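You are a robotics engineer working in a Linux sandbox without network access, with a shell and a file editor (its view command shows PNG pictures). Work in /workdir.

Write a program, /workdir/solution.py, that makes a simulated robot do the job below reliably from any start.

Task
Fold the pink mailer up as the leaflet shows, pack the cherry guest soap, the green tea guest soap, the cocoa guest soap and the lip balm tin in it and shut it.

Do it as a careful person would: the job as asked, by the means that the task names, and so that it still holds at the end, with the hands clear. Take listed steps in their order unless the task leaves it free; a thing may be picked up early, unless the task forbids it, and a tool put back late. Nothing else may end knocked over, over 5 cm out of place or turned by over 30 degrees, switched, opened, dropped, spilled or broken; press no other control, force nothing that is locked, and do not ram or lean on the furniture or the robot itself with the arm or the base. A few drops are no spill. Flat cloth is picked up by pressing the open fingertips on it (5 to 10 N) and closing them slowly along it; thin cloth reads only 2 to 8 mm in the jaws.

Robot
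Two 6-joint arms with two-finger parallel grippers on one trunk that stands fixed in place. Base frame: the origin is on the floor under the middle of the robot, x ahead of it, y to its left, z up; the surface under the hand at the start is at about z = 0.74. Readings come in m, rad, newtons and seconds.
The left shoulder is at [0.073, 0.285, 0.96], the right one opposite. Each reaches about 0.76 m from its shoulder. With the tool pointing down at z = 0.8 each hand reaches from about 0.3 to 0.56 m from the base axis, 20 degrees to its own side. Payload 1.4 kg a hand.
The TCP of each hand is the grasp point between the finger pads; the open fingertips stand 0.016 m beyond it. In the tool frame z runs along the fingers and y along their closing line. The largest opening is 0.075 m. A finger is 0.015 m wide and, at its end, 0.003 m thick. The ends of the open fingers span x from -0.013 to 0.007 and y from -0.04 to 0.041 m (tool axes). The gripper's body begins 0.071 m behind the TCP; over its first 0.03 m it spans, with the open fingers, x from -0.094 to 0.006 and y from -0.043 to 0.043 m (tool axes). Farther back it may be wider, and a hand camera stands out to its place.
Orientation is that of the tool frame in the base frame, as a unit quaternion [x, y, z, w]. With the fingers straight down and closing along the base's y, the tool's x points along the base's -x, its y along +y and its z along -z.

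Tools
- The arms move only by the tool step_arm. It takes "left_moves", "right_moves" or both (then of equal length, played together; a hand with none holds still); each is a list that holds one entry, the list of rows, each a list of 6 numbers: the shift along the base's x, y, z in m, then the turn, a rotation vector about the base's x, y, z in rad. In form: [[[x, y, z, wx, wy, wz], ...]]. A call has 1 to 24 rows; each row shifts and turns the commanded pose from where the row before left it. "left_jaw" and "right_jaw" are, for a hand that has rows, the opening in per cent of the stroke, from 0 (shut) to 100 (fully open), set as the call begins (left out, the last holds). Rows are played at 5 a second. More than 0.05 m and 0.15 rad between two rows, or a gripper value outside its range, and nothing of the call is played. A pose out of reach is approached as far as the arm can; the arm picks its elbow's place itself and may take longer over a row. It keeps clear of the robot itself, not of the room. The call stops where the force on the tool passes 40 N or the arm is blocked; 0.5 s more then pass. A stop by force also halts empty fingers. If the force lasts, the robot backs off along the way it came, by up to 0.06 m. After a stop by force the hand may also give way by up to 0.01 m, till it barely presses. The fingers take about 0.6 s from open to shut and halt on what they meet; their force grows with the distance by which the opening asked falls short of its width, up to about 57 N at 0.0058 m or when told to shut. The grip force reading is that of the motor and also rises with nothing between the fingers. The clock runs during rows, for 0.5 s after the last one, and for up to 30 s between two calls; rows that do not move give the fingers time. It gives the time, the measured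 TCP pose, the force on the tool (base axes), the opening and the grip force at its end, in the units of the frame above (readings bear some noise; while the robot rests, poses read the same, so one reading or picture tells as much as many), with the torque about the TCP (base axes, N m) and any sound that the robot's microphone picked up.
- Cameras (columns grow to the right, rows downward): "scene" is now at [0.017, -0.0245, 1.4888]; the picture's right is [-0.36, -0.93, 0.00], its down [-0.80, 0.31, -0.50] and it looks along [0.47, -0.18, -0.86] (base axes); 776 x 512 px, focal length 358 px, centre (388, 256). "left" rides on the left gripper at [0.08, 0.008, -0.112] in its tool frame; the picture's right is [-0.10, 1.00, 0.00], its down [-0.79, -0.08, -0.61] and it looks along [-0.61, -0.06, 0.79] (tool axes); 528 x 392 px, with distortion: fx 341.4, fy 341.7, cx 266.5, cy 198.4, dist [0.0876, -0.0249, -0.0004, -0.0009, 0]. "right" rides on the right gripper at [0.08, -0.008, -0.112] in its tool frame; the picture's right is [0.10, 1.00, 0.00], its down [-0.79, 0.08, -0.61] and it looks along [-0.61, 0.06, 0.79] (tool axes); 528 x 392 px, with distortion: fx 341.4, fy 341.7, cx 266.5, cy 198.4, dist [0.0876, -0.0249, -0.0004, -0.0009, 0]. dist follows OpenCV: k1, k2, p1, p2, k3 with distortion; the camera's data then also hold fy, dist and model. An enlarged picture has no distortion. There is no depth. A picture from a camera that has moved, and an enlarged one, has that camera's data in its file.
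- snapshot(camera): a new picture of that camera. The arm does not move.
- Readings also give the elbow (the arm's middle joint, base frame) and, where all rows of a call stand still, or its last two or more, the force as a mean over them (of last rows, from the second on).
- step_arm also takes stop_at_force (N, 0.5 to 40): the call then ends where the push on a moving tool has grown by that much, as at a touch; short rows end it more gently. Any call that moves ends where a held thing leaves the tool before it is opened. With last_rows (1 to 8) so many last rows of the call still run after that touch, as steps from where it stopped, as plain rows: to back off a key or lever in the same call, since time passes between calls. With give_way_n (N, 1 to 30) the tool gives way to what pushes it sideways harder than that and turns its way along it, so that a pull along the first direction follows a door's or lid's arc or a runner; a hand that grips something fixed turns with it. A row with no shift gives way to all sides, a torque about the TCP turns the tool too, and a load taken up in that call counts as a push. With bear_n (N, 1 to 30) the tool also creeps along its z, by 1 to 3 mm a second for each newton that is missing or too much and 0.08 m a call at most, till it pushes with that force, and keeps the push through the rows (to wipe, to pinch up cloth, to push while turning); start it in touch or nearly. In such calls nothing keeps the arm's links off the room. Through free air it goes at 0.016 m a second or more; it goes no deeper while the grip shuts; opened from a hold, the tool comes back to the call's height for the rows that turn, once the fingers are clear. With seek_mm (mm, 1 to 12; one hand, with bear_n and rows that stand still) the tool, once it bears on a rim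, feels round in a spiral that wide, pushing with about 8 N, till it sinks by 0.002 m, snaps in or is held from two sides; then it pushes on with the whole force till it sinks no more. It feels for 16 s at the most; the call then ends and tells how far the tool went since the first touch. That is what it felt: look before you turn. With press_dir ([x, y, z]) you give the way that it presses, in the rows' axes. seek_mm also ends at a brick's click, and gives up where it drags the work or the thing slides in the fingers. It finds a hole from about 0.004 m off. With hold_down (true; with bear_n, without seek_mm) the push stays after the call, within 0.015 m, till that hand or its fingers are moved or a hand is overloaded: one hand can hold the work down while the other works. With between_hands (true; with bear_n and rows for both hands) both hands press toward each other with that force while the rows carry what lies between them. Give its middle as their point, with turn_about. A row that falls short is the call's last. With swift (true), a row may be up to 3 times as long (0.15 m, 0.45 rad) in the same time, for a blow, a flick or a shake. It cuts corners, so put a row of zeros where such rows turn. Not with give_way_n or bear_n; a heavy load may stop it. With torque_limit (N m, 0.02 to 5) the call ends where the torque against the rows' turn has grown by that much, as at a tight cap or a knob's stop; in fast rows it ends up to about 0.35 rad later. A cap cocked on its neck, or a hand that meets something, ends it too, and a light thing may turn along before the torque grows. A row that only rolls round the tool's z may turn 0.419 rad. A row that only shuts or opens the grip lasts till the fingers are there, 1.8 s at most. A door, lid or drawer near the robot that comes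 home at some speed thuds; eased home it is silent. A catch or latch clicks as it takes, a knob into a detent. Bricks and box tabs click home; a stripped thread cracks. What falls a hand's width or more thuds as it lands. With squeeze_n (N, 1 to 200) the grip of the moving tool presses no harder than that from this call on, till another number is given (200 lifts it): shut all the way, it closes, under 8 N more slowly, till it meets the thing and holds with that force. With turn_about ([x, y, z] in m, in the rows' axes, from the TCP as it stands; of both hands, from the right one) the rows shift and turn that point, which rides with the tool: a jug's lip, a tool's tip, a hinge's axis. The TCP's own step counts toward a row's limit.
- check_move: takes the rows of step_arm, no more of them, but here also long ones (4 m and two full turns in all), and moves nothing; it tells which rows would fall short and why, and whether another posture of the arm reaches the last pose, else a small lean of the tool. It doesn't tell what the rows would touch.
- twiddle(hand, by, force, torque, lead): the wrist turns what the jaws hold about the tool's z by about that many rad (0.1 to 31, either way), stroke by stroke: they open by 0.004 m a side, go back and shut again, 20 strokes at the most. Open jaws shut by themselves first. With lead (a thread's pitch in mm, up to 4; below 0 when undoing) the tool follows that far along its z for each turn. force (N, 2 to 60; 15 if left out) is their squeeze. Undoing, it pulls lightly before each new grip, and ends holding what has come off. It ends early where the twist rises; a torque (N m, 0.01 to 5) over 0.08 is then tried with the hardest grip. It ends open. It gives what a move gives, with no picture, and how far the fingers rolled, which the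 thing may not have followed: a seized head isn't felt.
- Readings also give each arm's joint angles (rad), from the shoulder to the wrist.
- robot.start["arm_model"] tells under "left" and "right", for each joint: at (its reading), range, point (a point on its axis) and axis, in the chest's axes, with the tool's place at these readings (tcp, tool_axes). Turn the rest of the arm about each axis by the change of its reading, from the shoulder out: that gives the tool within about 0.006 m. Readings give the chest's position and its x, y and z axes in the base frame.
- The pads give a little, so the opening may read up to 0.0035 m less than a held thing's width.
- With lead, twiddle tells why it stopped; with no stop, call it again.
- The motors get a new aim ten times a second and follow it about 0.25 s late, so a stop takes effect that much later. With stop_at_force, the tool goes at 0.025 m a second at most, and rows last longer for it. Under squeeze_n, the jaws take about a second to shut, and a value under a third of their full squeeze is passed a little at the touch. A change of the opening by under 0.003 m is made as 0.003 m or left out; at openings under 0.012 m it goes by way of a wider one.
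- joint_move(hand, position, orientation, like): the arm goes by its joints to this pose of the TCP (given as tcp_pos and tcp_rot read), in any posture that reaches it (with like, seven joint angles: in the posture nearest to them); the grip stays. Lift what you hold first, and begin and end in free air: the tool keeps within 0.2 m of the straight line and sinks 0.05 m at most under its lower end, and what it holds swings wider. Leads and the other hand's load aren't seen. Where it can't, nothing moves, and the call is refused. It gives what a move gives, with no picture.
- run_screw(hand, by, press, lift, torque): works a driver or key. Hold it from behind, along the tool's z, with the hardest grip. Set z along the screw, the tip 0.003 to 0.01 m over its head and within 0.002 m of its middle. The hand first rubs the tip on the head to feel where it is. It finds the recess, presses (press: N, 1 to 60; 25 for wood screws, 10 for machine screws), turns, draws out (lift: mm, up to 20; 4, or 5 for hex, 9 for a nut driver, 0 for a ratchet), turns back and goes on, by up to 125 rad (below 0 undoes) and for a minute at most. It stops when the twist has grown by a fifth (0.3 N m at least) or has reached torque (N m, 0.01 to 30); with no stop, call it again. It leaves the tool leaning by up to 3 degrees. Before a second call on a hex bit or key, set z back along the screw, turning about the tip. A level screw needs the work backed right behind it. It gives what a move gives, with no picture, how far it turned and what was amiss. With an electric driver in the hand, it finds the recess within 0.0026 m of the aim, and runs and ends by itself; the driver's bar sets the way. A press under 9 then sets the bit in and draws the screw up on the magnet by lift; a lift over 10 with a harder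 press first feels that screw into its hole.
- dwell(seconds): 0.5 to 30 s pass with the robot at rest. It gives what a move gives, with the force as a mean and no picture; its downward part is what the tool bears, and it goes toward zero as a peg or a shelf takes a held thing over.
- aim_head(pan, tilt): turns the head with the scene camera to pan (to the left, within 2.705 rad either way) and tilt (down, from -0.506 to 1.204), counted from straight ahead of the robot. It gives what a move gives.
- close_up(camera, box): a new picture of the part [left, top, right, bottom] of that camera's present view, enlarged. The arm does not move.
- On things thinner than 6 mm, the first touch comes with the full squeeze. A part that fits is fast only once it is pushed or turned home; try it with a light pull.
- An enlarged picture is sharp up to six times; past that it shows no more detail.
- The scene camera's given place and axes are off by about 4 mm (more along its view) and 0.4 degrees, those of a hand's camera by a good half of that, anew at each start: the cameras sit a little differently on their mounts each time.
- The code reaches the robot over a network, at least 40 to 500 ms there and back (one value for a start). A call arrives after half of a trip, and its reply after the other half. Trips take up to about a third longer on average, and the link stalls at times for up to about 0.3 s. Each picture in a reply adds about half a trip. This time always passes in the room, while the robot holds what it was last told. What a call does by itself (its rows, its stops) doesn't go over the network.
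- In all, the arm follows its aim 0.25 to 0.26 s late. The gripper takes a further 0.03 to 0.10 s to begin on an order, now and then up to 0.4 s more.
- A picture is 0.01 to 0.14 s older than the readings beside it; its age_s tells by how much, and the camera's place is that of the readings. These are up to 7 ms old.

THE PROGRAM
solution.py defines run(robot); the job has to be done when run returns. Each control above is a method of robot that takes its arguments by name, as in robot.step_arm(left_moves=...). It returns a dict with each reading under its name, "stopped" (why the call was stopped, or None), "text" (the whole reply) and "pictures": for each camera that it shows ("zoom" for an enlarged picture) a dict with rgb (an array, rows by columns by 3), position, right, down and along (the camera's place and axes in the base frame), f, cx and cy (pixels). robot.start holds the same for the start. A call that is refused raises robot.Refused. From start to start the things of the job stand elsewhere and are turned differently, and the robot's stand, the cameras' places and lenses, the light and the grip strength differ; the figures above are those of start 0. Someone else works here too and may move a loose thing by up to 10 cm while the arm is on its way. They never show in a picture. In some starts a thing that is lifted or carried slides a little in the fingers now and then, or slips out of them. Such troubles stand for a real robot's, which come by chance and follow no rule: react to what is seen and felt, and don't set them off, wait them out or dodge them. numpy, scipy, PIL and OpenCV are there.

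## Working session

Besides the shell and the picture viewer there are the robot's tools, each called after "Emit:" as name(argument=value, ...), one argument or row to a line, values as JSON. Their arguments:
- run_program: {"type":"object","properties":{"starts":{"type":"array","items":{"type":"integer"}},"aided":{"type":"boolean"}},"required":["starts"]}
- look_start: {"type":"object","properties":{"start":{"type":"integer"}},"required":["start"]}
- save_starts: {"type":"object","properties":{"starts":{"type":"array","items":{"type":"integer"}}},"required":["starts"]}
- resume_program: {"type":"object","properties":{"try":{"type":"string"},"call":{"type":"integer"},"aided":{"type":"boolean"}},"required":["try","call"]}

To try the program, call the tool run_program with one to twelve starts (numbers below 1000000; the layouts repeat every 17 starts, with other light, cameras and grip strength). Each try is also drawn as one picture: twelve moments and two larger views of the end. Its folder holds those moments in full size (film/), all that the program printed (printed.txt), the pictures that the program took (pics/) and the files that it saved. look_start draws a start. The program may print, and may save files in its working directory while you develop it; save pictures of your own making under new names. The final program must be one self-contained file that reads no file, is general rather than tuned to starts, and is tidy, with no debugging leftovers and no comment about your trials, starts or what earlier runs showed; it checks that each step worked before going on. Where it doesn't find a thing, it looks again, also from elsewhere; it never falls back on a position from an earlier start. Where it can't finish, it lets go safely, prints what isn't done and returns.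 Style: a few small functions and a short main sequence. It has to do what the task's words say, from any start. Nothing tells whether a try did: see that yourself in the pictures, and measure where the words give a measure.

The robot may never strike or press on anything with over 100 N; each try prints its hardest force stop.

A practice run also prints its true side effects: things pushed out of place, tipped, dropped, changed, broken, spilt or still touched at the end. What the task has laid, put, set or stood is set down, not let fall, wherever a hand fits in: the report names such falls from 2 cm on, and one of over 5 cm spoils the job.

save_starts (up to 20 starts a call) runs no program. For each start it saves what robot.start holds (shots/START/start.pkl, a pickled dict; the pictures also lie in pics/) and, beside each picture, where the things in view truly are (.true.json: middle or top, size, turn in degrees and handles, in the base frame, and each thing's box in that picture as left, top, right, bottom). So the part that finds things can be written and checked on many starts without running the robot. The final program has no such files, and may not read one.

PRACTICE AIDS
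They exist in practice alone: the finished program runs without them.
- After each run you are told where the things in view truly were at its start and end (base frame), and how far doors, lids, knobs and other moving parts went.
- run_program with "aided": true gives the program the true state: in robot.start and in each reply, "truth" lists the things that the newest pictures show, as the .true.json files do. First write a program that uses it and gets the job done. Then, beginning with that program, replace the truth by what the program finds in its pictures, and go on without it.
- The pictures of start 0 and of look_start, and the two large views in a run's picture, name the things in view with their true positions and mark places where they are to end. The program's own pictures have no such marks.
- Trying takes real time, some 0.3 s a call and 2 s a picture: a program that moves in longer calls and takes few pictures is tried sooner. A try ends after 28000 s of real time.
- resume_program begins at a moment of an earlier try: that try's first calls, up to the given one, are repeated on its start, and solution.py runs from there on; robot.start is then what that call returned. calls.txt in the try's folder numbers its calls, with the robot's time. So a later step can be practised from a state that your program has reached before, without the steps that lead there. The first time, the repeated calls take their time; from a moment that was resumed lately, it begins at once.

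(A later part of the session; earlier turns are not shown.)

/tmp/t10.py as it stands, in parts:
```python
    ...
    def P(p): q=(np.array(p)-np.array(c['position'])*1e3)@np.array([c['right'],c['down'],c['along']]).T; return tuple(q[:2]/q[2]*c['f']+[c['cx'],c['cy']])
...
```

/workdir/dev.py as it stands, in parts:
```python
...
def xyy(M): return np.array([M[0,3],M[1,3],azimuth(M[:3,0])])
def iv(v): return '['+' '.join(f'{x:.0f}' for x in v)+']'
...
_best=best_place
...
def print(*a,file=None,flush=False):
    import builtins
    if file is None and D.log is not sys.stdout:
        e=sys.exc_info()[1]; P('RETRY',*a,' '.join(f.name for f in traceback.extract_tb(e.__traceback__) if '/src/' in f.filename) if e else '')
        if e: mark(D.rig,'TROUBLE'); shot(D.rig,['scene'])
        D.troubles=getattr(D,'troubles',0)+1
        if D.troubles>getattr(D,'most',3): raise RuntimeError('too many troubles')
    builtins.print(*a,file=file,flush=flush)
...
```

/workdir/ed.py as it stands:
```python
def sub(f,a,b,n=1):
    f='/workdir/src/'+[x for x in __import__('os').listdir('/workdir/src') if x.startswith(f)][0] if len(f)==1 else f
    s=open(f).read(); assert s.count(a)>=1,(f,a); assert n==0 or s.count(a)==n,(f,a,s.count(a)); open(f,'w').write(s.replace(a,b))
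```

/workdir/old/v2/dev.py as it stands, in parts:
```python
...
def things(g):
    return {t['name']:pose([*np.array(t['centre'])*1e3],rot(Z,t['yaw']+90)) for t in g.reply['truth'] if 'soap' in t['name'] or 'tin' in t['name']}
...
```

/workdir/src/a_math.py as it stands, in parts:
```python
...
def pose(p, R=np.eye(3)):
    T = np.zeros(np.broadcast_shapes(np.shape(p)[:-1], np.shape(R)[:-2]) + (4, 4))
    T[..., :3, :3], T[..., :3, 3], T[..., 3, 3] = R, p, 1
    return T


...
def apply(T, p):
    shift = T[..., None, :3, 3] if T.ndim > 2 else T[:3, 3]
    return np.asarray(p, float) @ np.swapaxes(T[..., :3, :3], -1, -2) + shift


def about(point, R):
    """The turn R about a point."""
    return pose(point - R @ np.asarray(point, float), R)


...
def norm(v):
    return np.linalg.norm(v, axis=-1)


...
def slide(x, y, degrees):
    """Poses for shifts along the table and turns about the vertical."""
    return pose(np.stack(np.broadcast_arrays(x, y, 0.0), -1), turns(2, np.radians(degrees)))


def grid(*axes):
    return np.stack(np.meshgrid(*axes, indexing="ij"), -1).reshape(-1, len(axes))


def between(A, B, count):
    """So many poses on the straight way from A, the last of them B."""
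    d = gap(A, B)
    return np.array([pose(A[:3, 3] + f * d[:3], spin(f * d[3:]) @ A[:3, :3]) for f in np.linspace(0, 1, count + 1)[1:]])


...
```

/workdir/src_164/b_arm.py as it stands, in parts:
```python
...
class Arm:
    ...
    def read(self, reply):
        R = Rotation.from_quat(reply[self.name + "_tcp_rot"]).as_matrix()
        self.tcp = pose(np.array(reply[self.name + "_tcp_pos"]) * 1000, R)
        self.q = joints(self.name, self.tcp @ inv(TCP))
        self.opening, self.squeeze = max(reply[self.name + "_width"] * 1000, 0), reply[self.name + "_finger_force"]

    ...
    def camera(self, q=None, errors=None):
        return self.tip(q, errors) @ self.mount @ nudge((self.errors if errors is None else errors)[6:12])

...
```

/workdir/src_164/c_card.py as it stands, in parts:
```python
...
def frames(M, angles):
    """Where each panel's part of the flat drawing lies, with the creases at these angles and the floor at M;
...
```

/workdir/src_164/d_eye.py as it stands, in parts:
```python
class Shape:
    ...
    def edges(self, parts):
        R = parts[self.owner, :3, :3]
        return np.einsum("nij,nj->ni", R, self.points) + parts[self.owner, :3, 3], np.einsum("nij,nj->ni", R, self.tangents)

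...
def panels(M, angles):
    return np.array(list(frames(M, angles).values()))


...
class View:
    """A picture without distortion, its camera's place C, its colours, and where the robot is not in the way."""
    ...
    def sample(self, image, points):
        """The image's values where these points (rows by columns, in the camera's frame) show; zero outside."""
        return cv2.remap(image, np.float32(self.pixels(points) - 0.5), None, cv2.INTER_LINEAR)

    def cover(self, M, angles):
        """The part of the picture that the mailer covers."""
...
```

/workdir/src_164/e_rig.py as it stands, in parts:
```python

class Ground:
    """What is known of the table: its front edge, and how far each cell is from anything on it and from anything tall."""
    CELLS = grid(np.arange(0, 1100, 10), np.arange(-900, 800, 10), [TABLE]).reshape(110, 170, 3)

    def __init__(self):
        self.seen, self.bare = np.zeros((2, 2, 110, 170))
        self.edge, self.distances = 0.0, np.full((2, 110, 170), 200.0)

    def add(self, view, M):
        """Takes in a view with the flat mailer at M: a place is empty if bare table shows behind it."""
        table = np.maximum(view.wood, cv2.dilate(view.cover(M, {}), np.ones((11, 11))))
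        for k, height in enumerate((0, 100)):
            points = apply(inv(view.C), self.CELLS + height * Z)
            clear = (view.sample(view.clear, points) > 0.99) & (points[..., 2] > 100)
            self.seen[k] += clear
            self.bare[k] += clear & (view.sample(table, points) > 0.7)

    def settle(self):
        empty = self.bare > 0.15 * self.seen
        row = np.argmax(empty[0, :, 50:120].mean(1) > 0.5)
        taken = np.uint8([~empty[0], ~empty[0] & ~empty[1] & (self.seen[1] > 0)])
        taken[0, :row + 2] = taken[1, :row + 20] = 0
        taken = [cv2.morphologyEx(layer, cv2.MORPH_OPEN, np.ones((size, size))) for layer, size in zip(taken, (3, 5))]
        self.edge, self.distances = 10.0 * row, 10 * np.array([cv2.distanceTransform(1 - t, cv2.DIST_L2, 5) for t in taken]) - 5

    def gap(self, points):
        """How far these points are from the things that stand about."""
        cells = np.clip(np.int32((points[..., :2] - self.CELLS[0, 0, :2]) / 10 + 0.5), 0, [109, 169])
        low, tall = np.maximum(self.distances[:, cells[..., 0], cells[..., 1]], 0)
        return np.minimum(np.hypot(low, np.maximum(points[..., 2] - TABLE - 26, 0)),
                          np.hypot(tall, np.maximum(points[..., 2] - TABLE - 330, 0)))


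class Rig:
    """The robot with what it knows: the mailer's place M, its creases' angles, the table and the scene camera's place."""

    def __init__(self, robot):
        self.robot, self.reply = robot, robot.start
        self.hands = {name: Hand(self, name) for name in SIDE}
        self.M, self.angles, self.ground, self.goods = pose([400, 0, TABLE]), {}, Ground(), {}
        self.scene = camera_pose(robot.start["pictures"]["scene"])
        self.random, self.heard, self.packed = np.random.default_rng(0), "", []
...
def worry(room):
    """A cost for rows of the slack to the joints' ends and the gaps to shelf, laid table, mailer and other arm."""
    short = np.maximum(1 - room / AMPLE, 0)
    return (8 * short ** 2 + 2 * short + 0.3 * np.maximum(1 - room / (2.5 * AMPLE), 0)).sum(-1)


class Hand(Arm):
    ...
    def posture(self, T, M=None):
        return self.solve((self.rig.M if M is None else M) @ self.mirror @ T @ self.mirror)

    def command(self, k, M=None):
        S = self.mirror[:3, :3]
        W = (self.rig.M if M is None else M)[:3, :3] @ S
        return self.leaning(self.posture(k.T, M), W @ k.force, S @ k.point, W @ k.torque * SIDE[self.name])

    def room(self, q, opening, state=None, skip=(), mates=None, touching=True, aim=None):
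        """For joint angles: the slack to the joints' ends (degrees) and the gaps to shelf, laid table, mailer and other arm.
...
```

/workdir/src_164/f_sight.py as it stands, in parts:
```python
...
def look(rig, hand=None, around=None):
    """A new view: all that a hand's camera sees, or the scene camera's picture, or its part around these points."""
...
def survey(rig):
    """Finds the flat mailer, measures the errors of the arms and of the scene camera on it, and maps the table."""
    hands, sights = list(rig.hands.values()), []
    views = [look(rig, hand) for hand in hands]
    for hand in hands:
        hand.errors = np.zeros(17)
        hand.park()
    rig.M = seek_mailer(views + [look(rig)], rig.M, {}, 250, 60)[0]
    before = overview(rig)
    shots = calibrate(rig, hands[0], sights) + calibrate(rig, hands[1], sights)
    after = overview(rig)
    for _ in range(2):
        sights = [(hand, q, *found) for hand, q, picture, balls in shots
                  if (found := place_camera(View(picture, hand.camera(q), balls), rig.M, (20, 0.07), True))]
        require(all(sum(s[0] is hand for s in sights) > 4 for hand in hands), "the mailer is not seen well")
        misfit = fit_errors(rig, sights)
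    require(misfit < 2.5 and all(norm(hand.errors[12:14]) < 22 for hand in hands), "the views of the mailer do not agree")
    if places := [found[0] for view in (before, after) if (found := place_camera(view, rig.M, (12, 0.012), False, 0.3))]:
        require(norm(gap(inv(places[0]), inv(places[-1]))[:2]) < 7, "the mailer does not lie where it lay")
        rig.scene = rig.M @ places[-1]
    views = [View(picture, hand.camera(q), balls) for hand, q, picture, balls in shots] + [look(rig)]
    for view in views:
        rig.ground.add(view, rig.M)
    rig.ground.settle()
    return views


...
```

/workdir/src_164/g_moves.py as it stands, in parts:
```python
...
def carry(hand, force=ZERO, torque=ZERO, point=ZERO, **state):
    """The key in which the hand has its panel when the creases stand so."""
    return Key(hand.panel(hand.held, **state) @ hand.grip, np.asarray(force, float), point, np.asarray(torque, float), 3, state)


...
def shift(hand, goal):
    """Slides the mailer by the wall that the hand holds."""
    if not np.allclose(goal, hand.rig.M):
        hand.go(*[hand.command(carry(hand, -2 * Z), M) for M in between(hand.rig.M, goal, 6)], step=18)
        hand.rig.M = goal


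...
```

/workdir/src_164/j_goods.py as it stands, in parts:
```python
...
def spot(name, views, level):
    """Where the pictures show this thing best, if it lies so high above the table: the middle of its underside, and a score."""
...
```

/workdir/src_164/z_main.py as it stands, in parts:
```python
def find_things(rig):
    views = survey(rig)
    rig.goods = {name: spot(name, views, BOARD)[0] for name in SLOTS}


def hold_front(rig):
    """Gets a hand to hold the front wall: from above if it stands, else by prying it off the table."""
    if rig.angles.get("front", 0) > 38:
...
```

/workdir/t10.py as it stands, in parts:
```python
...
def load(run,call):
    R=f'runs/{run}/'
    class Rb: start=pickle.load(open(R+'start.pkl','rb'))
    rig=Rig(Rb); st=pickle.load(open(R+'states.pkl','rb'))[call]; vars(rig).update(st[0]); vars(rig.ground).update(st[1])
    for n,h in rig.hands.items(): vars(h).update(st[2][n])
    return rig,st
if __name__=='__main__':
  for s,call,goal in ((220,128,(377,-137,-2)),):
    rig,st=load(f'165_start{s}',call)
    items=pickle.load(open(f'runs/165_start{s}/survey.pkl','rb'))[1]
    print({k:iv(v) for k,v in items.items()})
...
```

View /workdir/pics/m.png

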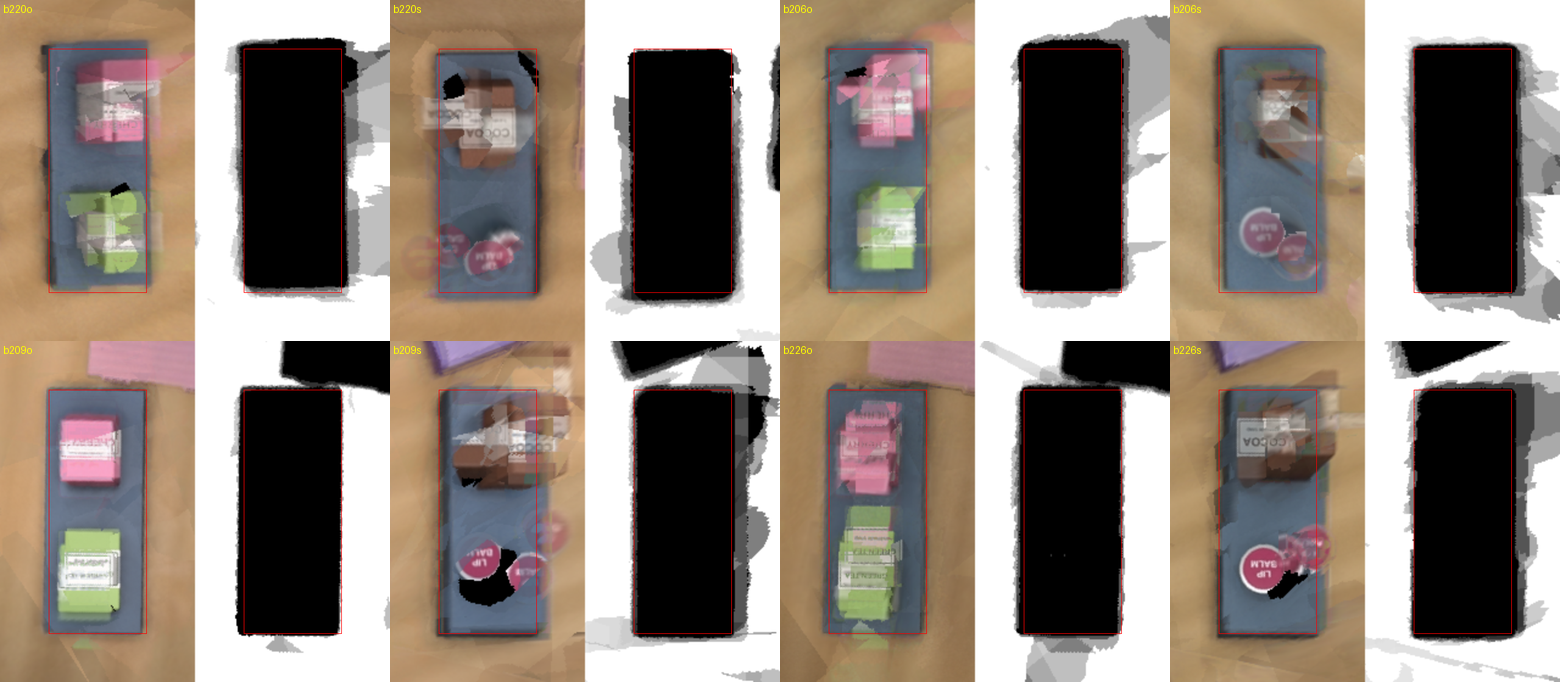

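```bash
cd /workdir && cat ed.py && python3 - <<'EOF'
from ed import sub
s=open('src/e_rig.py').read()
old=s[s.index('class Ground:'):s.index('class Rig:')]
new='''class Ground:
    """What is known of the table: its front edge, and how far each cell is from anything on it and from anything tall."""
    CELLS = grid(np.arange(0, 1100, 5), np.arange(-900, 800, 5), [TABLE]).reshape(220, 340, 3)

    def __init__(self):
        self.seen, self.bare = np.zeros((2, 2, 220, 340))
        self.edge, self.distances = 0.0, np.full((2, 220, 340), 200.0)

    def add(self, view, M):
        """Takes in a view with the flat mailer at M: a place is empty if bare table shows behind it."""
        table = np.maximum(view.wood, cv2.dilate(view.cover(M, {}), np.ones((5, 5))))
        for k, height in enumerate((2, 100)):
            points = apply(inv(view.C), self.CELLS + height * Z)
            clear = (view.sample(view.clear, points) > 0.99) & (points[..., 2] > 100)
            self.seen[k] += clear
            self.bare[k] += clear & (view.sample(table, points) > 0.7)

    def settle(self, low_things):
        """Works out the distances, which are negative within things. Specks and thin lines do not count."""
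        empty = self.bare > 0.15 * self.seen
        row = np.argmax(empty[0, :, 100:240].mean(1) > 0.5)
        low = np.any([norm(self.CELLS - T[:3, 3]) < 75 for T in low_things], 0)
        taken = np.uint8([~empty[0], ~empty[0] & ~empty[1] & (self.seen[1] > 0) & ~low])
        taken[0, :row + 4] = taken[1, :row + 40] = 0
        for layer, size, distances in zip(taken, (6, 10), self.distances):
            layer &= cv2.dilate(cv2.erode(layer, np.ones((size - 1, size - 1))), np.ones((11, 11)))
            distances[:] = 5 * (cv2.distanceTransform(1 - layer, cv2.DIST_L2, 5) - cv2.distanceTransform(layer, cv2.DIST_L2, 5) - 0.5)
        self.edge = 5.0 * row

    def gap(self, points):
        """How far these points are from the things that stand about."""
        cells = np.clip(np.int32((points[..., :2] - self.CELLS[0, 0, :2]) / 5 + 0.5), 0, [219, 339])
        beside, above = self.distances[:, cells[..., 0], cells[..., 1]], np.add.outer([-26, -330], points[..., 2] - TABLE)
        return (np.hypot(np.maximum(beside, 0), np.maximum(above, 0)) + np.minimum(np.maximum(beside, above), 0)).min(0)


'''
open('src/e_rig.py','w').write(s.replace(old,new))
sub('f','''"""Finds the flat mailer, measures the errors of the arms and of the scene camera on it, and maps the table."""''','''"""Finds the flat mailer and measures the errors of the arms and of the scene camera on it. Returns the views."""''')
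sub('f','''    views = [View(picture, hand.camera(q), balls) for hand, q, picture, balls in shots] + [look(rig)]
    for view in views:
        rig.ground.add(view, rig.M)
    rig.ground.settle()
    return views
''','''    return [View(picture, hand.camera(q), balls) for hand, q, picture, balls in shots] + [look(rig)]
''')
sub('z','''    views = survey(rig)
    rig.goods = {name: spot(name, views, BOARD)[0] for name in SLOTS}
''','''    views = survey(rig)
    rig.goods = {name: spot(name, views, BOARD)[0] for name in SLOTS}
    for view in views:
        rig.ground.add(view, rig.M)
    rig.ground.settle(rig.goods.values())
''')
EOF
cat > t11.py <<'EOF'
exec(open('t10.py').read().split("if __name__")[0])
def remap(run):
    R=f'runs/{run}/'
    sts=pickle.load(open(R+'states.pkl','rb')); call=sorted(sts)[1]
    M,items,vs=pickle.load(open(R+'survey.pkl','rb'))
    g=Ground(); t0=time.time(); views=[View(*v) for v in vs]; t1=time.time()
    for v in views: g.add(v,M)
    g.settle(sts[call][0]['goods'].values())
    return g,M,items,sts[call][3]
if __name__=='__main__':
  ims=[]
  for s in sys.argv[1:]:
    g,M,items,gauge=remap(s); k=3; pickle.dump(vars(g),open(f'/tmp/ground_{s}.pkl','wb'))
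    im=np.dstack([np.where(g.distances[0]<0,60,230),np.where(g.distances[1]<0,60,230),np.clip(g.bare[0]/np.maximum(g.seen[0],1)*255,0,255)]).astype(np.uint8)
    im=cv2.resize(im,None,fx=k,fy=k,interpolation=cv2.INTER_NEAREST)
    def px(p): return np.int32(np.c_[(p[:,1]+900)/5*k+k/2,p[:,0]/5*k+k/2])
    out=[]
    for n,v in items.items():
        if 'board' in n:
            B=pose([v[0]+gauge[0],v[1]+gauge[1],TABLE],rot(Z,v[3])); c=apply(B,[(-100,-40,0),(100,-40,0),(100,40,0),(-100,40,0)])
            cv2.polylines(im,[px(c)],True,(0,0,0),1); out.append(iv(g.gap(c)))
    print(s,g.edge,*out,'rim',g.gap(apply(M,MAILER.edges(panels(np.eye(4),{}))[0])).min().round())
    for p in apply(M,MAILER.edges(panels(np.eye(4),{}))[0])[::3]: cv2.circle(im,tuple(map(int,px(p[None])[0])),1,(0,0,200))
    im=im[::-1,::-1][110:600]
    cv2.imwrite(f'/tmp/g{s[-3:]}.png',im); ims.append(f'/tmp/g{s[-3:]}.png')
  os.system('python3 mont.py m 3 520 '+' '.join(ims))
EOF
time python3 t11.py $(ls runs | grep ^165_)
```

```text
def sub(f,a,b,n=1):
    f='/workdir/src/'+[x for x in __import__('os').listdir('/workdir/src') if x.startswith(f)][0] if len(f)==1 else f
    s=open(f).read(); assert s.count(a)>=1,(f,a); assert n==0 or s.count(a)==n,(f,a,s.count(a)); open(f,'w').write(s.replace(a,b))
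165_start206 150.0 [2 4 8 -8] [2 2 -8 -8] rim 54.0
165_start209 145.0 [4 -8 2 4] [4 2 2 2] rim 8.0
165_start212 145.0 [8 2 -8 2] [4 2 2 2] rim 8.0
165_start215 185.0 [-8 2 4 8] [4 2 -8 2] rim 32.0
165_start218 245.0 [2 -8 4 2] [2 -8 -20 4] rim 12.0
165_start219 255.0 [-8 8 -8 -12] [2 2 2 8] rim 32.0
165_start220 290.0 [-8 4 2 -12] [2 -8 2 2] rim 32.0
165_start221 245.0 [4 2 -8 8] [2 -8 2 2] rim 42.0
165_start222 300.0 [-8 8 2 -8] [4 2 2 2] rim 8.0
165_start226 150.0 [2 -8 2 2] [8 2 2 -8] rim 8.0
real	0m7.203s
user	0m4.763s
sys	0m0.802s
```

View /workdir/pics/m.png

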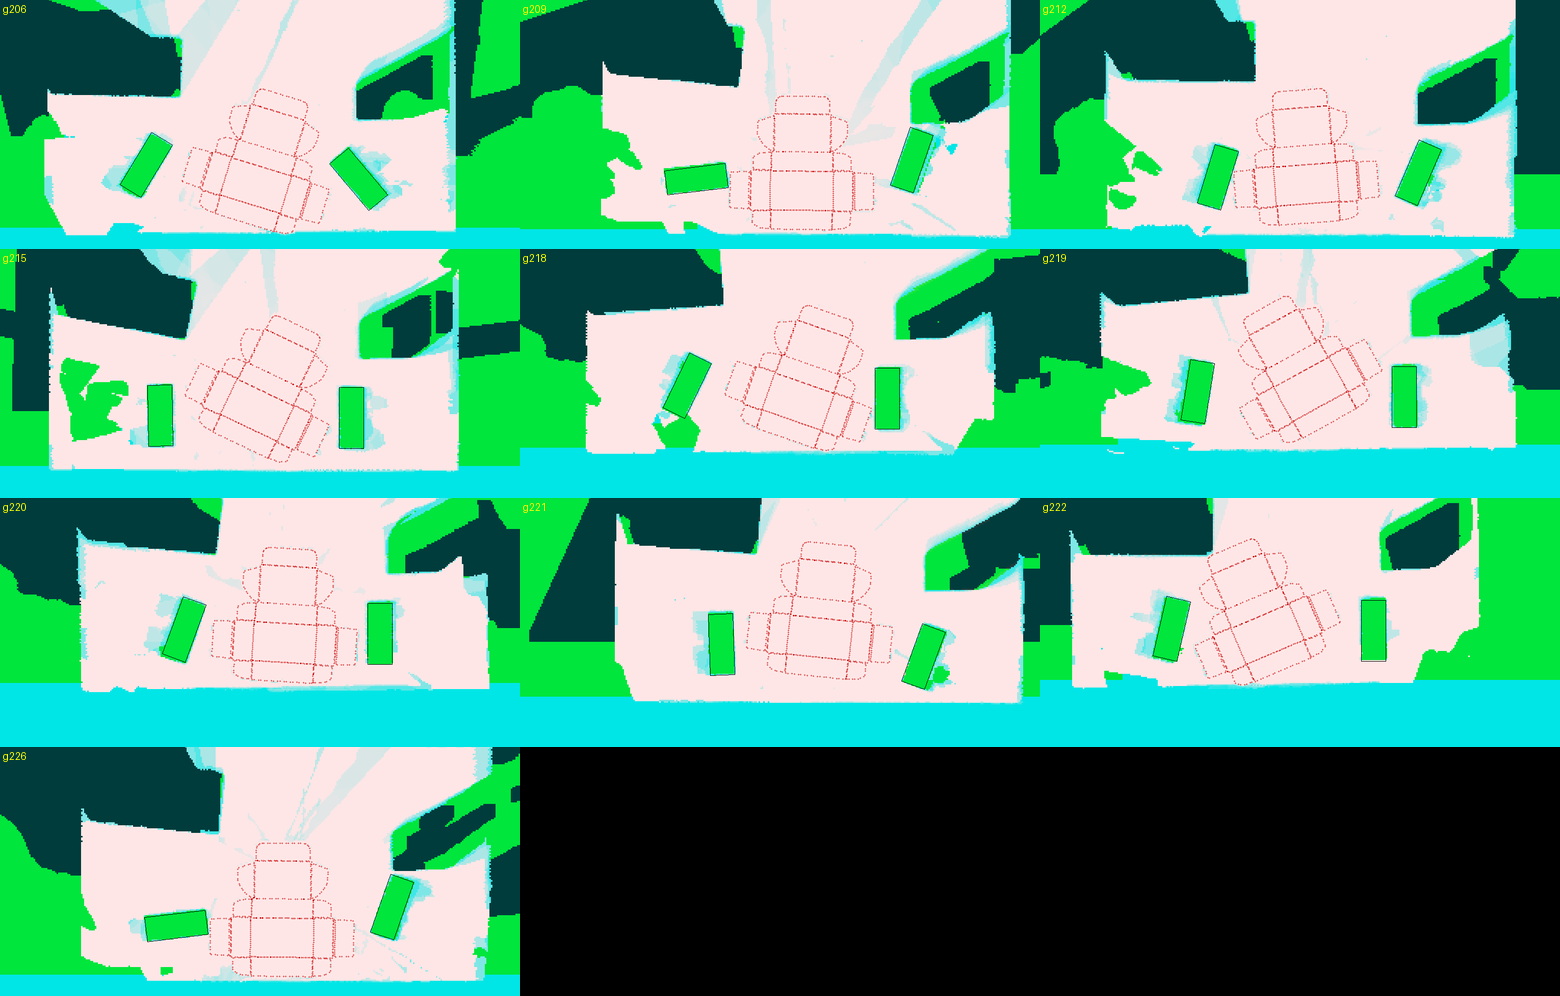

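```bash
cd /workdir && python3 - <<'EOF'
from ed import sub
sub('g','''def best_place(rig, jobs, effort=0.3, together=True):''','''def clearance(rig, places):
    """For places of the mailer: how far it keeps from the things about it, and how far its floor is from the table's edge."""
    corners = [apply(T, np.insert(PANELS[name][3], 2, 0, 1)) for name, T in frames(np.eye(4), rig.angles).items()]
    rim = np.concatenate([*corners, MAILER.edges(panels(np.eye(4), rig.angles))[0][::9]])
    return rig.ground.gap(apply(places, rim)).min(-1), apply(places, corners[0])[..., 0].min(-1) - rig.ground.edge


def best_place(rig, jobs, effort=0.3, together=True):''')
sub('g','''    rim = MAILER.edges(panels(np.eye(4), rig.angles))[0][::7]
    now = rig.ground.gap(apply(rig.M, rim)).min()
    for part in (0.33, 0.67, 1):
        places = pose(TABLE * Z) @ slide(*([x, y, yaw] + part * moves).T)
        cost += 0.4 * np.maximum(min(22, now + 12 * (part == 1)) - rig.ground.gap(apply(places, rim)).min(1), 0)
    cost += 0.4 * np.maximum(rig.ground.edge + 15 - apply(places, [(-64, 100, 0), (-64, -100, 0)])[..., 0].min(1), 0)
''','''    now = clearance(rig, rig.M)[0]
    for part in (0.33, 0.67, 1):
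        places = pose(TABLE * Z) @ slide(*([x, y, yaw] + part * moves).T)
        gaps, inset = clearance(rig, places)
        cost += 0.4 * np.maximum(min(20, now + 12 * (part == 1)) - gaps, 0)
    cost += 0.03 * np.maximum(40 - gaps, 0) + 0.4 * np.maximum(15 - inset, 0)
''')
sub('g','''def shift(hand, goal):
    """Slides the mailer by the wall that the hand holds."""
    if not np.allclose(goal, hand.rig.M):
        hand.go(*[hand.command(carry(hand, -2 * Z), M) for M in between(hand.rig.M, goal, 6)], step=18)
        hand.rig.M = goal
''','''def shift(hand, goal):
    """Slides the mailer by the wall that the hand holds, swerving round what stands near its way."""
    rig, k, swerves = hand.rig, carry(hand, -2 * Z), grid(range(-60, 61, 15), range(-60, 61, 15), [0])
    if not np.allclose(goal, rig.M):
        stages = np.array([rig.M, *between(rig.M, goal, 7), goal])
        ways = pose(swerves[:, None] * np.c_[[0.5, 0.8, 1, 1, 1, 1, 0.8, 0.5, 0]]) @ stages
        gaps, inset = clearance(rig, ways)
        cost = (np.maximum(40 - np.minimum(gaps, inset + 25), 0) ** 2).mean(1) / 100 + 0.01 * norm(swerves)
        cost += worry(hand.room(hand.posture(k.T, ways), 3).min(1))
        hand.go(*[hand.command(k, M) for M in ways[cost.argmin()]], step=18)
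        rig.M = goal
''')
EOF
cat > t13.py <<'EOF'
exec(open('t10.py').read().split("if __name__")[0])
import re as _re
def truegap(rig,M,boards):
    rim=apply(M,MAILER.edges(panels(np.eye(4),rig.angles))[0]); rim=rim[rim[:,2]<TABLE+26]; o=99
    for B in boards:
        p=abs(apply(inv(B),rim))[:,:2]-[100,40]; o=min(o,(norm(np.maximum(p,0))+np.minimum(p.max(1),0)).min())
    return o
for run in sys.argv[1:]:
    log=open(f'runs/{run}/log.txt').read(); items=pickle.load(open(f'runs/{run}/survey.pkl','rb'))[1]; P('##',run)
    for i,m in enumerate(_re.finditer(r'=== (\d+) hold_box (\w+).*\n   place . \[.*?\] -> \[(.*?)\] (\S+)',log)):
        rig,st=load(run,int(m[1])); vars(rig.ground).update(pickle.load(open(f'/tmp/ground_{run}.pkl','rb')))
        boards=[pose([v[0]+st[3][0],v[1]+st[3][1],TABLE],rot(Z,v[3])) for n,v in items.items() if 'board' in n]
        h=rig.hands[m[2]]; jobs=[lid_jobs,prop_jobs,side_jobs,side_jobs][min(i,3)]
        old=pose(TABLE*Z)@slide(*map(float,m[3].split())); M0=rig.M
        t0=time.time(); new,c=_best(rig,jobs(h.mate)); t1=time.time()-t0
        got=[]; cmd=h.command; h.command=lambda k,M:got.append(M) or cmd(k,M); h.go=lambda *a,**k:None
        shift(h,new); rig.M=M0
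        sw=got[3][:2,3]-between(M0,new,7)[2][:2,3] if got else []
        P(m[1],m[2][0],iv(xyy(M0)),'old',iv(xyy(old)),m[4],iv([truegap(rig,M,boards) for M in [M0,*between(M0,old,6)]]),'new',iv(xyy(new)),f'{c:.1f}',iv(sw),iv([truegap(rig,M,boards) for M in got]),f'{t1:.1f}s')
EOF
time python3 t13.py 165_start220 165_start206 165_start209 165_start226 165_start212 165_start218 165_start222
```

```text
## 165_start220
91 l [437 -133 -11] old [422 -103 -41] 1.2 [31 36 41 33 28 24 22] new [422 -118 -41] 1.4 [0 0] [31 33 36 41 39 37 36 36 36] 0.7s
128 l [452 -92 -44] old [377 -137 -2] 7.1 [9 11 22 37 42 35 31] new [392 -122 -2] 7.0 [-30 -15] [15 26 37 46 42 36 35 39 47] 0.3s
182 r [392 -124 -3] old [392 -124 -3] 2.8 [43 43 43 43 43 43 43] new [392 -124 -3] 2.8 [] [] 0.9s
239 l [394 -123 -3] old [394 -123 -3] 0.4 [44 44 44 44 44 44 44] new [394 -123 -3] 0.4 [] [] 0.9s
## 165_start206
108 l [387 -58 -29] old [402 -43 -41] 0.9 [26 33 40 41 43 46 48] new [402 -43 -41] 0.9 [-15 0] [31 35 36 39 41 43 46 49 48] 0.5s
146 l [442 -14 -42] old [352 -29 0] 7.7 [72 53 36 19 15 16 17] new [352 -29 -0] 9.0 [-60 0] [86 42 25 36 42 44 30 16 17] 0.3s
202 r [371 -5 -2] old [386 -20 -2] 2.9 [8 9 11 14 16 18 21] new [446 -35 10] 3.3 [60 -15] [13 21 28 33 38 44 46 44 32] 0.9s
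298 l [382 -9 -4] old [382 -9 -4] 0.4 [36 36 36 36 36 36 36] new [382 -9 -4] 0.5 [] [] 0.8s
## 165_start209
107 l [401 -141 -4] old [401 -51 -40] 1.4 [28 16 29 43 36 44 50] new [401 -66 -40] 1.6 [15 -30] [35 39 48 59 66 74 75 76 63] 0.6s
146 l [430 -49 -42] old [370 -139 0] 3.1 [91 79 60 40 10 8 24] new [370 -154 -0] 3.6 [-60 -15] [74 51 30 8 8 18 29 18 26] 0.4s
201 r [381 -124 -1] old [381 -139 -1] 2.6 [10 12 15 17 20 22 24] new [411 -154 5] 2.7 [60 -30] [29 45 44 42 40 37 37 38 42] 0.9s
259 l [389 -131 -6] old [404 -26 12] 1.5 [55 71 89 97 83 67 50] new [389 -131 -6] 0.4 [] [] 0.8s
## 165_start226
138 l [357 -111 -35] old [387 -51 -41] 1.1 [57 49 42 38 39 43 45] new [402 -66 -41] 1.1 [0 0] [57 52 49 48 50 53 59 64 64] 0.5s
175 l [414 -56 -42] old [384 -131 0] 3.0 [82 71 54 37 12 3 16] new [339 -146 -12] 10.1 [-45 0] [66 44 27 11 -3 3 12 23 26] 0.3s
232 r [382 -122 -4] old [382 -122 2] 6.0 [6 6 6 7 7 8 8] new [412 -152 8] 6.2 [60 -30] [24 41 47 45 43 42 43 44 45] 0.8s
291 l [386 -119 -2] old [401 -149 -14] 1.1 [65 61 58 55 52 49 45] new [386 -119 -2] 0.4 [] [] 0.8s
## 165_start212
137 l [381 -125 -30] old [396 -80 -42] 1.0 [23 30 37 45 53 61 57] new [396 -80 -42] 1.1 [15 15] [33 45 55 60 57 54 54 55 58] 0.6s
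176 l [405 -87 -49] old [345 -117 -13] 14.4 [79 62 49 34 20 31 22] new [345 -117 -13] 16.9 [-15 0] [80 64 50 34 20 27 26 20 22] 0.4s
236 r [342 -113 -14] old [372 -113 -8] 5.4 [26 27 27 28 28 28 29] new [417 -128 4] 5.5 [15 0] [28 28 28 30 33 37 39 42 40] 0.9s
295 l [360 -109 -4] old [360 -109 -4] 0.6 [30 30 30 29 29 29 29] new [390 -109 -4] 0.9 [0 15] [37 42 47 48 50 52 51 48 41] 1.0s
## 165_start218
88 l [424 -102 -24] old [439 -72 -42] 1.1 [24 32 40 39 33 32 35] new [454 -72 -42] 1.2 [0 0] [24 31 38 40 33 31 34 41 41] 0.8s
125 l [460 -68 -46] old [400 -98 -4] 3.3 [61 32 27 41 35 29 27] new [400 -98 -4] 3.7 [-60 15] [36 26 37 48 54 49 41 35 27] 0.7s
179 r [415 -89 -4] old [415 -89 -4] 2.5 [36 36 36 36 36 36 36] new [415 -89 -4] 2.5 [] [] 1.1s
238 l [415 -89 -5] old [415 -89 -5] 0.3 [36 36 36 36 36 36 36] new [415 -89 -5] 0.4 [] [] 1.1s
## 165_start222
74 r [467 53 23] old [482 23 29] 0.9 [49 54 60 57 53 49 45] new [482 23 29] 0.9 [0 0] [49 54 59 59 55 52 48 45 45] 0.5s
112 r [507 15 30] old [417 45 0] 2.8 [39 39 40 43 48 51 48] new [417 45 0] 2.8 [0 0] [39 39 39 42 45 50 50 48 48] 0.3s
165 l [439 37 1] old [439 37 1] 3.6 [51 51 51 51 51 51 51] new [439 37 1] 3.6 [] [] 0.9s
223 r [437 39 0] old [437 39 0] 0.3 [50 50 50 50 50 50 50] new [437 39 0] 0.3 [] [] 1.0s
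real	0m22.475s
user	0m17.822s
sys	0m2.987s
```

```bash
cd /workdir && cat > t14.py <<'EOF'
import re,glob,numpy as np
for f in sorted(glob.glob('runs/16[25]_start*/log.txt')):
    log=open(f).read()
    for m in re.finditer(r'=== (\d+) hold_box (\w+).*\n   place . \[(.*?)\] -> \[(.*?)\] (\S+).*\n((?:.*\n){1,6}?)\d+ track .*moved \[(.*?)\]',log):
        a,b,c=(np.array(m[k].split(),float) for k in (3,4,7))
        if abs(a-b).max()<1: continue
        sh=[l for l in m[6].split('\n') if 'shift' in l][-1]; pd=[l for l in m[6].split('\n') if 'press_down' in l][-1]
        ms=re.findall(r'M\[(.*?)\]',sh); mp=re.findall(r'M\[(.*?)\]',pd)
        d=(np.array(mp[0].split(),float)-np.array(ms[0].split(),float))[:3] if ms and mp else ''
        print(f[5:-8],m[1],m[2][0],'move',(b-a).astype(int),'lag',c.astype(int),re.search(r'P\[.*?\]',sh)[0],'w',re.search(r'w([\d.]+)',sh)[1],'by press',d,'BOARD' if 'green' in sh or 'cocoa' in sh or 'cherr' in sh else '')
EOF
python3 t14.py
```

```text
162_start12 105 l move [15  0  0] lag [-4 -5  0] P[-1 1 -1] w 2.2 by press  
162_start12 144 l move [ 15 -75  42] lag [ 6 26  0] P[-0 -2 -2] w 2.5 by press  
162_start16 91 l move [-15  30 -30] lag [8 0 1] P[-3 2 1] w 2.3 by press  
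162_start16 129 l move [-30 -30  42] lag [17 10 -1] P[-2 -1 -1] w 2.2 by press  
162_start19 126 l move [  0   0 -12] lag [ 0 -2  1] P[-2 -0 -1] w 2.1 by press [-4.  2.  0.] 
162_start19 165 l move [-60  15  42] lag [19 12 -1] P[-2 -1 0] w 2.5 by press  
162_start204 90 l move [-30  15 -18] lag [7 2 1] P[0 -1 -4] w 2.1 by press [-1.  0. -1.] 
162_start204 128 l move [-60 -60  30] lag [14 26  0] P[-1 -1 -2] w 2.1 by press  
162_start205 73 r move [  0 -45   6] lag [-1  8  1] P[-5 2 2] w 2.0 by press [-5. -4.  0.] 
162_start205 111 r move [-90  15 -30] lag [ 16 -16   1] P[-1 -1 -1] w 2.4 by press  
162_start24 108 l move [30 15 -6] lag [-6 -4 -1] P[0 0 -2] w 2.2 by press [-2.  3.  0.] 
162_start24 147 l move [-45 -30  42] lag [18 10  0] P[-2 -1 -1] w 2.6 by press  
162_start24 261 l move [ 0  0 -6] lag [ 1 -2  1] P[2 -1 -3] w 8.6 by press  
162_start25 122 l move [  0  30 -12] lag [-2 -6 -1] P[-2 1 -2] w 2.3 by press  
162_start25 161 l move [-60 -30  36] lag [24  5  0] P[-2 -2 -1] w 2.6 by press  
162_start25 217 r move [15  0  6] lag [-7  6  0] P[7 -1 -9] w 2.1 by press  
162_start27 72 l move [-15  30 -12] lag [ 6 -4  0] P[-7 3 4] w 2.3 by press [-2.  1.  0.] 
162_start27 110 l move [-75 -60  36] lag [17 13  0] P[-0 -2 -3] w 2.3 by press  
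162_start28 74 l move [30 15 -6] lag [-4 -4 -1] P[-0 0 -3] w 2.2 by press  
162_start28 112 l move [-45 -30  42] lag [13 15  0] P[-2 -1 -0] w 2.5 by press  
162_start32 124 r move [-60  45 -36] lag [  1 -24   0] P[-0 -0 -2] w 2.5 by press [-3. -2.  0.] 
162_start6 122 l move [-15  15 -18] lag [5 0 1] P[-2 0 -1] w 2.0 by press  
162_start6 159 l move [-75 -30  30] lag [18 21  0] P[-2 -0 0] w 2.7 by press  BOARD
162_start6 211 r move [ 15 -30   6] lag [ 11  21 -11] P[6 0 -9] w 2.0 by press  
165_start206 108 l move [ 15  15 -12] lag [-1  1  0] P[1 -1 -4] w 2.2 by press [-3.  3.  0.] 
165_start206 146 l move [-90 -15  42] lag [19 25 -2] P[-3 -1 1] w 2.5 by press  BOARD
165_start206 202 r move [ 15 -15   0] lag [-7 11  0] P[6 0 -8] w 2.0 by press  
165_start209 107 l move [  0  90 -36] lag [-1 -7 -1] P[-3 4 1] w 2.2 by press  
165_start209 146 l move [-60 -90  42] lag [12 18  0] P[-0 -2 -2] w 2.2 by press  BOARD
165_start209 201 r move [  0 -15   0] lag [ 4 12 -2] P[0 1 -2] w 2.2 by press  
165_start209 259 l move [ 15 105  18] lag [ 3 -9 -1] P[-0 1 -2] w 8.8 by press  
165_start212 137 l move [ 15  45 -12] lag [-7 -7 -2] P[-2 2 -1] w 2.3 by press  
165_start212 176 l move [-60 -30  36] lag [14  7  0] P[-1 -1 -2] w 2.3 by press  
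165_start212 236 r move [30  0  6] lag [-9  3  3] P[6 -1 -9] w 2.0 by press  
165_start215 74 l move [15 15 -6] lag [-1 -2  0] P[2 -1 -4] w 2.1 by press  
165_start215 112 l move [-30 -30  42] lag [12 12  0] P[-1 -1 -1] w 2.5 by press  
165_start218 88 l move [ 15  30 -18] lag [ 1 -1  0] P[-1 0 -2] w 2.2 by press  
165_start218 125 l move [-60 -30  42] lag [16 12  0] P[-1 -1 -0] w 2.4 by press  
165_start219 125 r move [-60  45 -36] lag [  3 -20   0] P[-1 -0 -0] w 2.6 by press [-2. -1.  0.] 
165_start220 91 l move [-15  30 -30] lag [7 0 1] P[-4 2 1] w 2.4 by press  
165_start220 128 l move [-75 -45  42] lag [15 16  0] P[-1 -1 -1] w 2.6 by press  BOARD
165_start221 92 l move [-30  15 -18] lag [10  2  2] P[-1 -1 -3] w 2.3 by press  
165_start221 130 l move [-60 -60  24] lag [12 18  1] P[-0 -1 -3] w 2.3 by press  BOARD
165_start222 74 r move [ 15 -30   6] lag [-6  2  1] P[-4 1 1] w 2.2 by press [-3. -4.  0.] 
165_start222 112 r move [-90  30 -30] lag [22 -9  0] P[-2 -2 -2] w 2.5 by press  
165_start226 138 l move [30 60 -6] lag [-4 -8 -1] P[-5 2 2] w 2.2 by press [-1.  3.  1.] 
165_start226 175 l move [-30 -75  42] lag [12 14 -1] P[-1 -2 -0] w 2.6 by press  BOARD
165_start226 232 r move [0 0 6] lag [ 3  3 -5] P[5 -2 -7] w 2.1 by press  
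165_start226 291 l move [ 15 -30 -12] lag [ 0 -1  1] P[1 -1 -3] w 8.6 by press  
```

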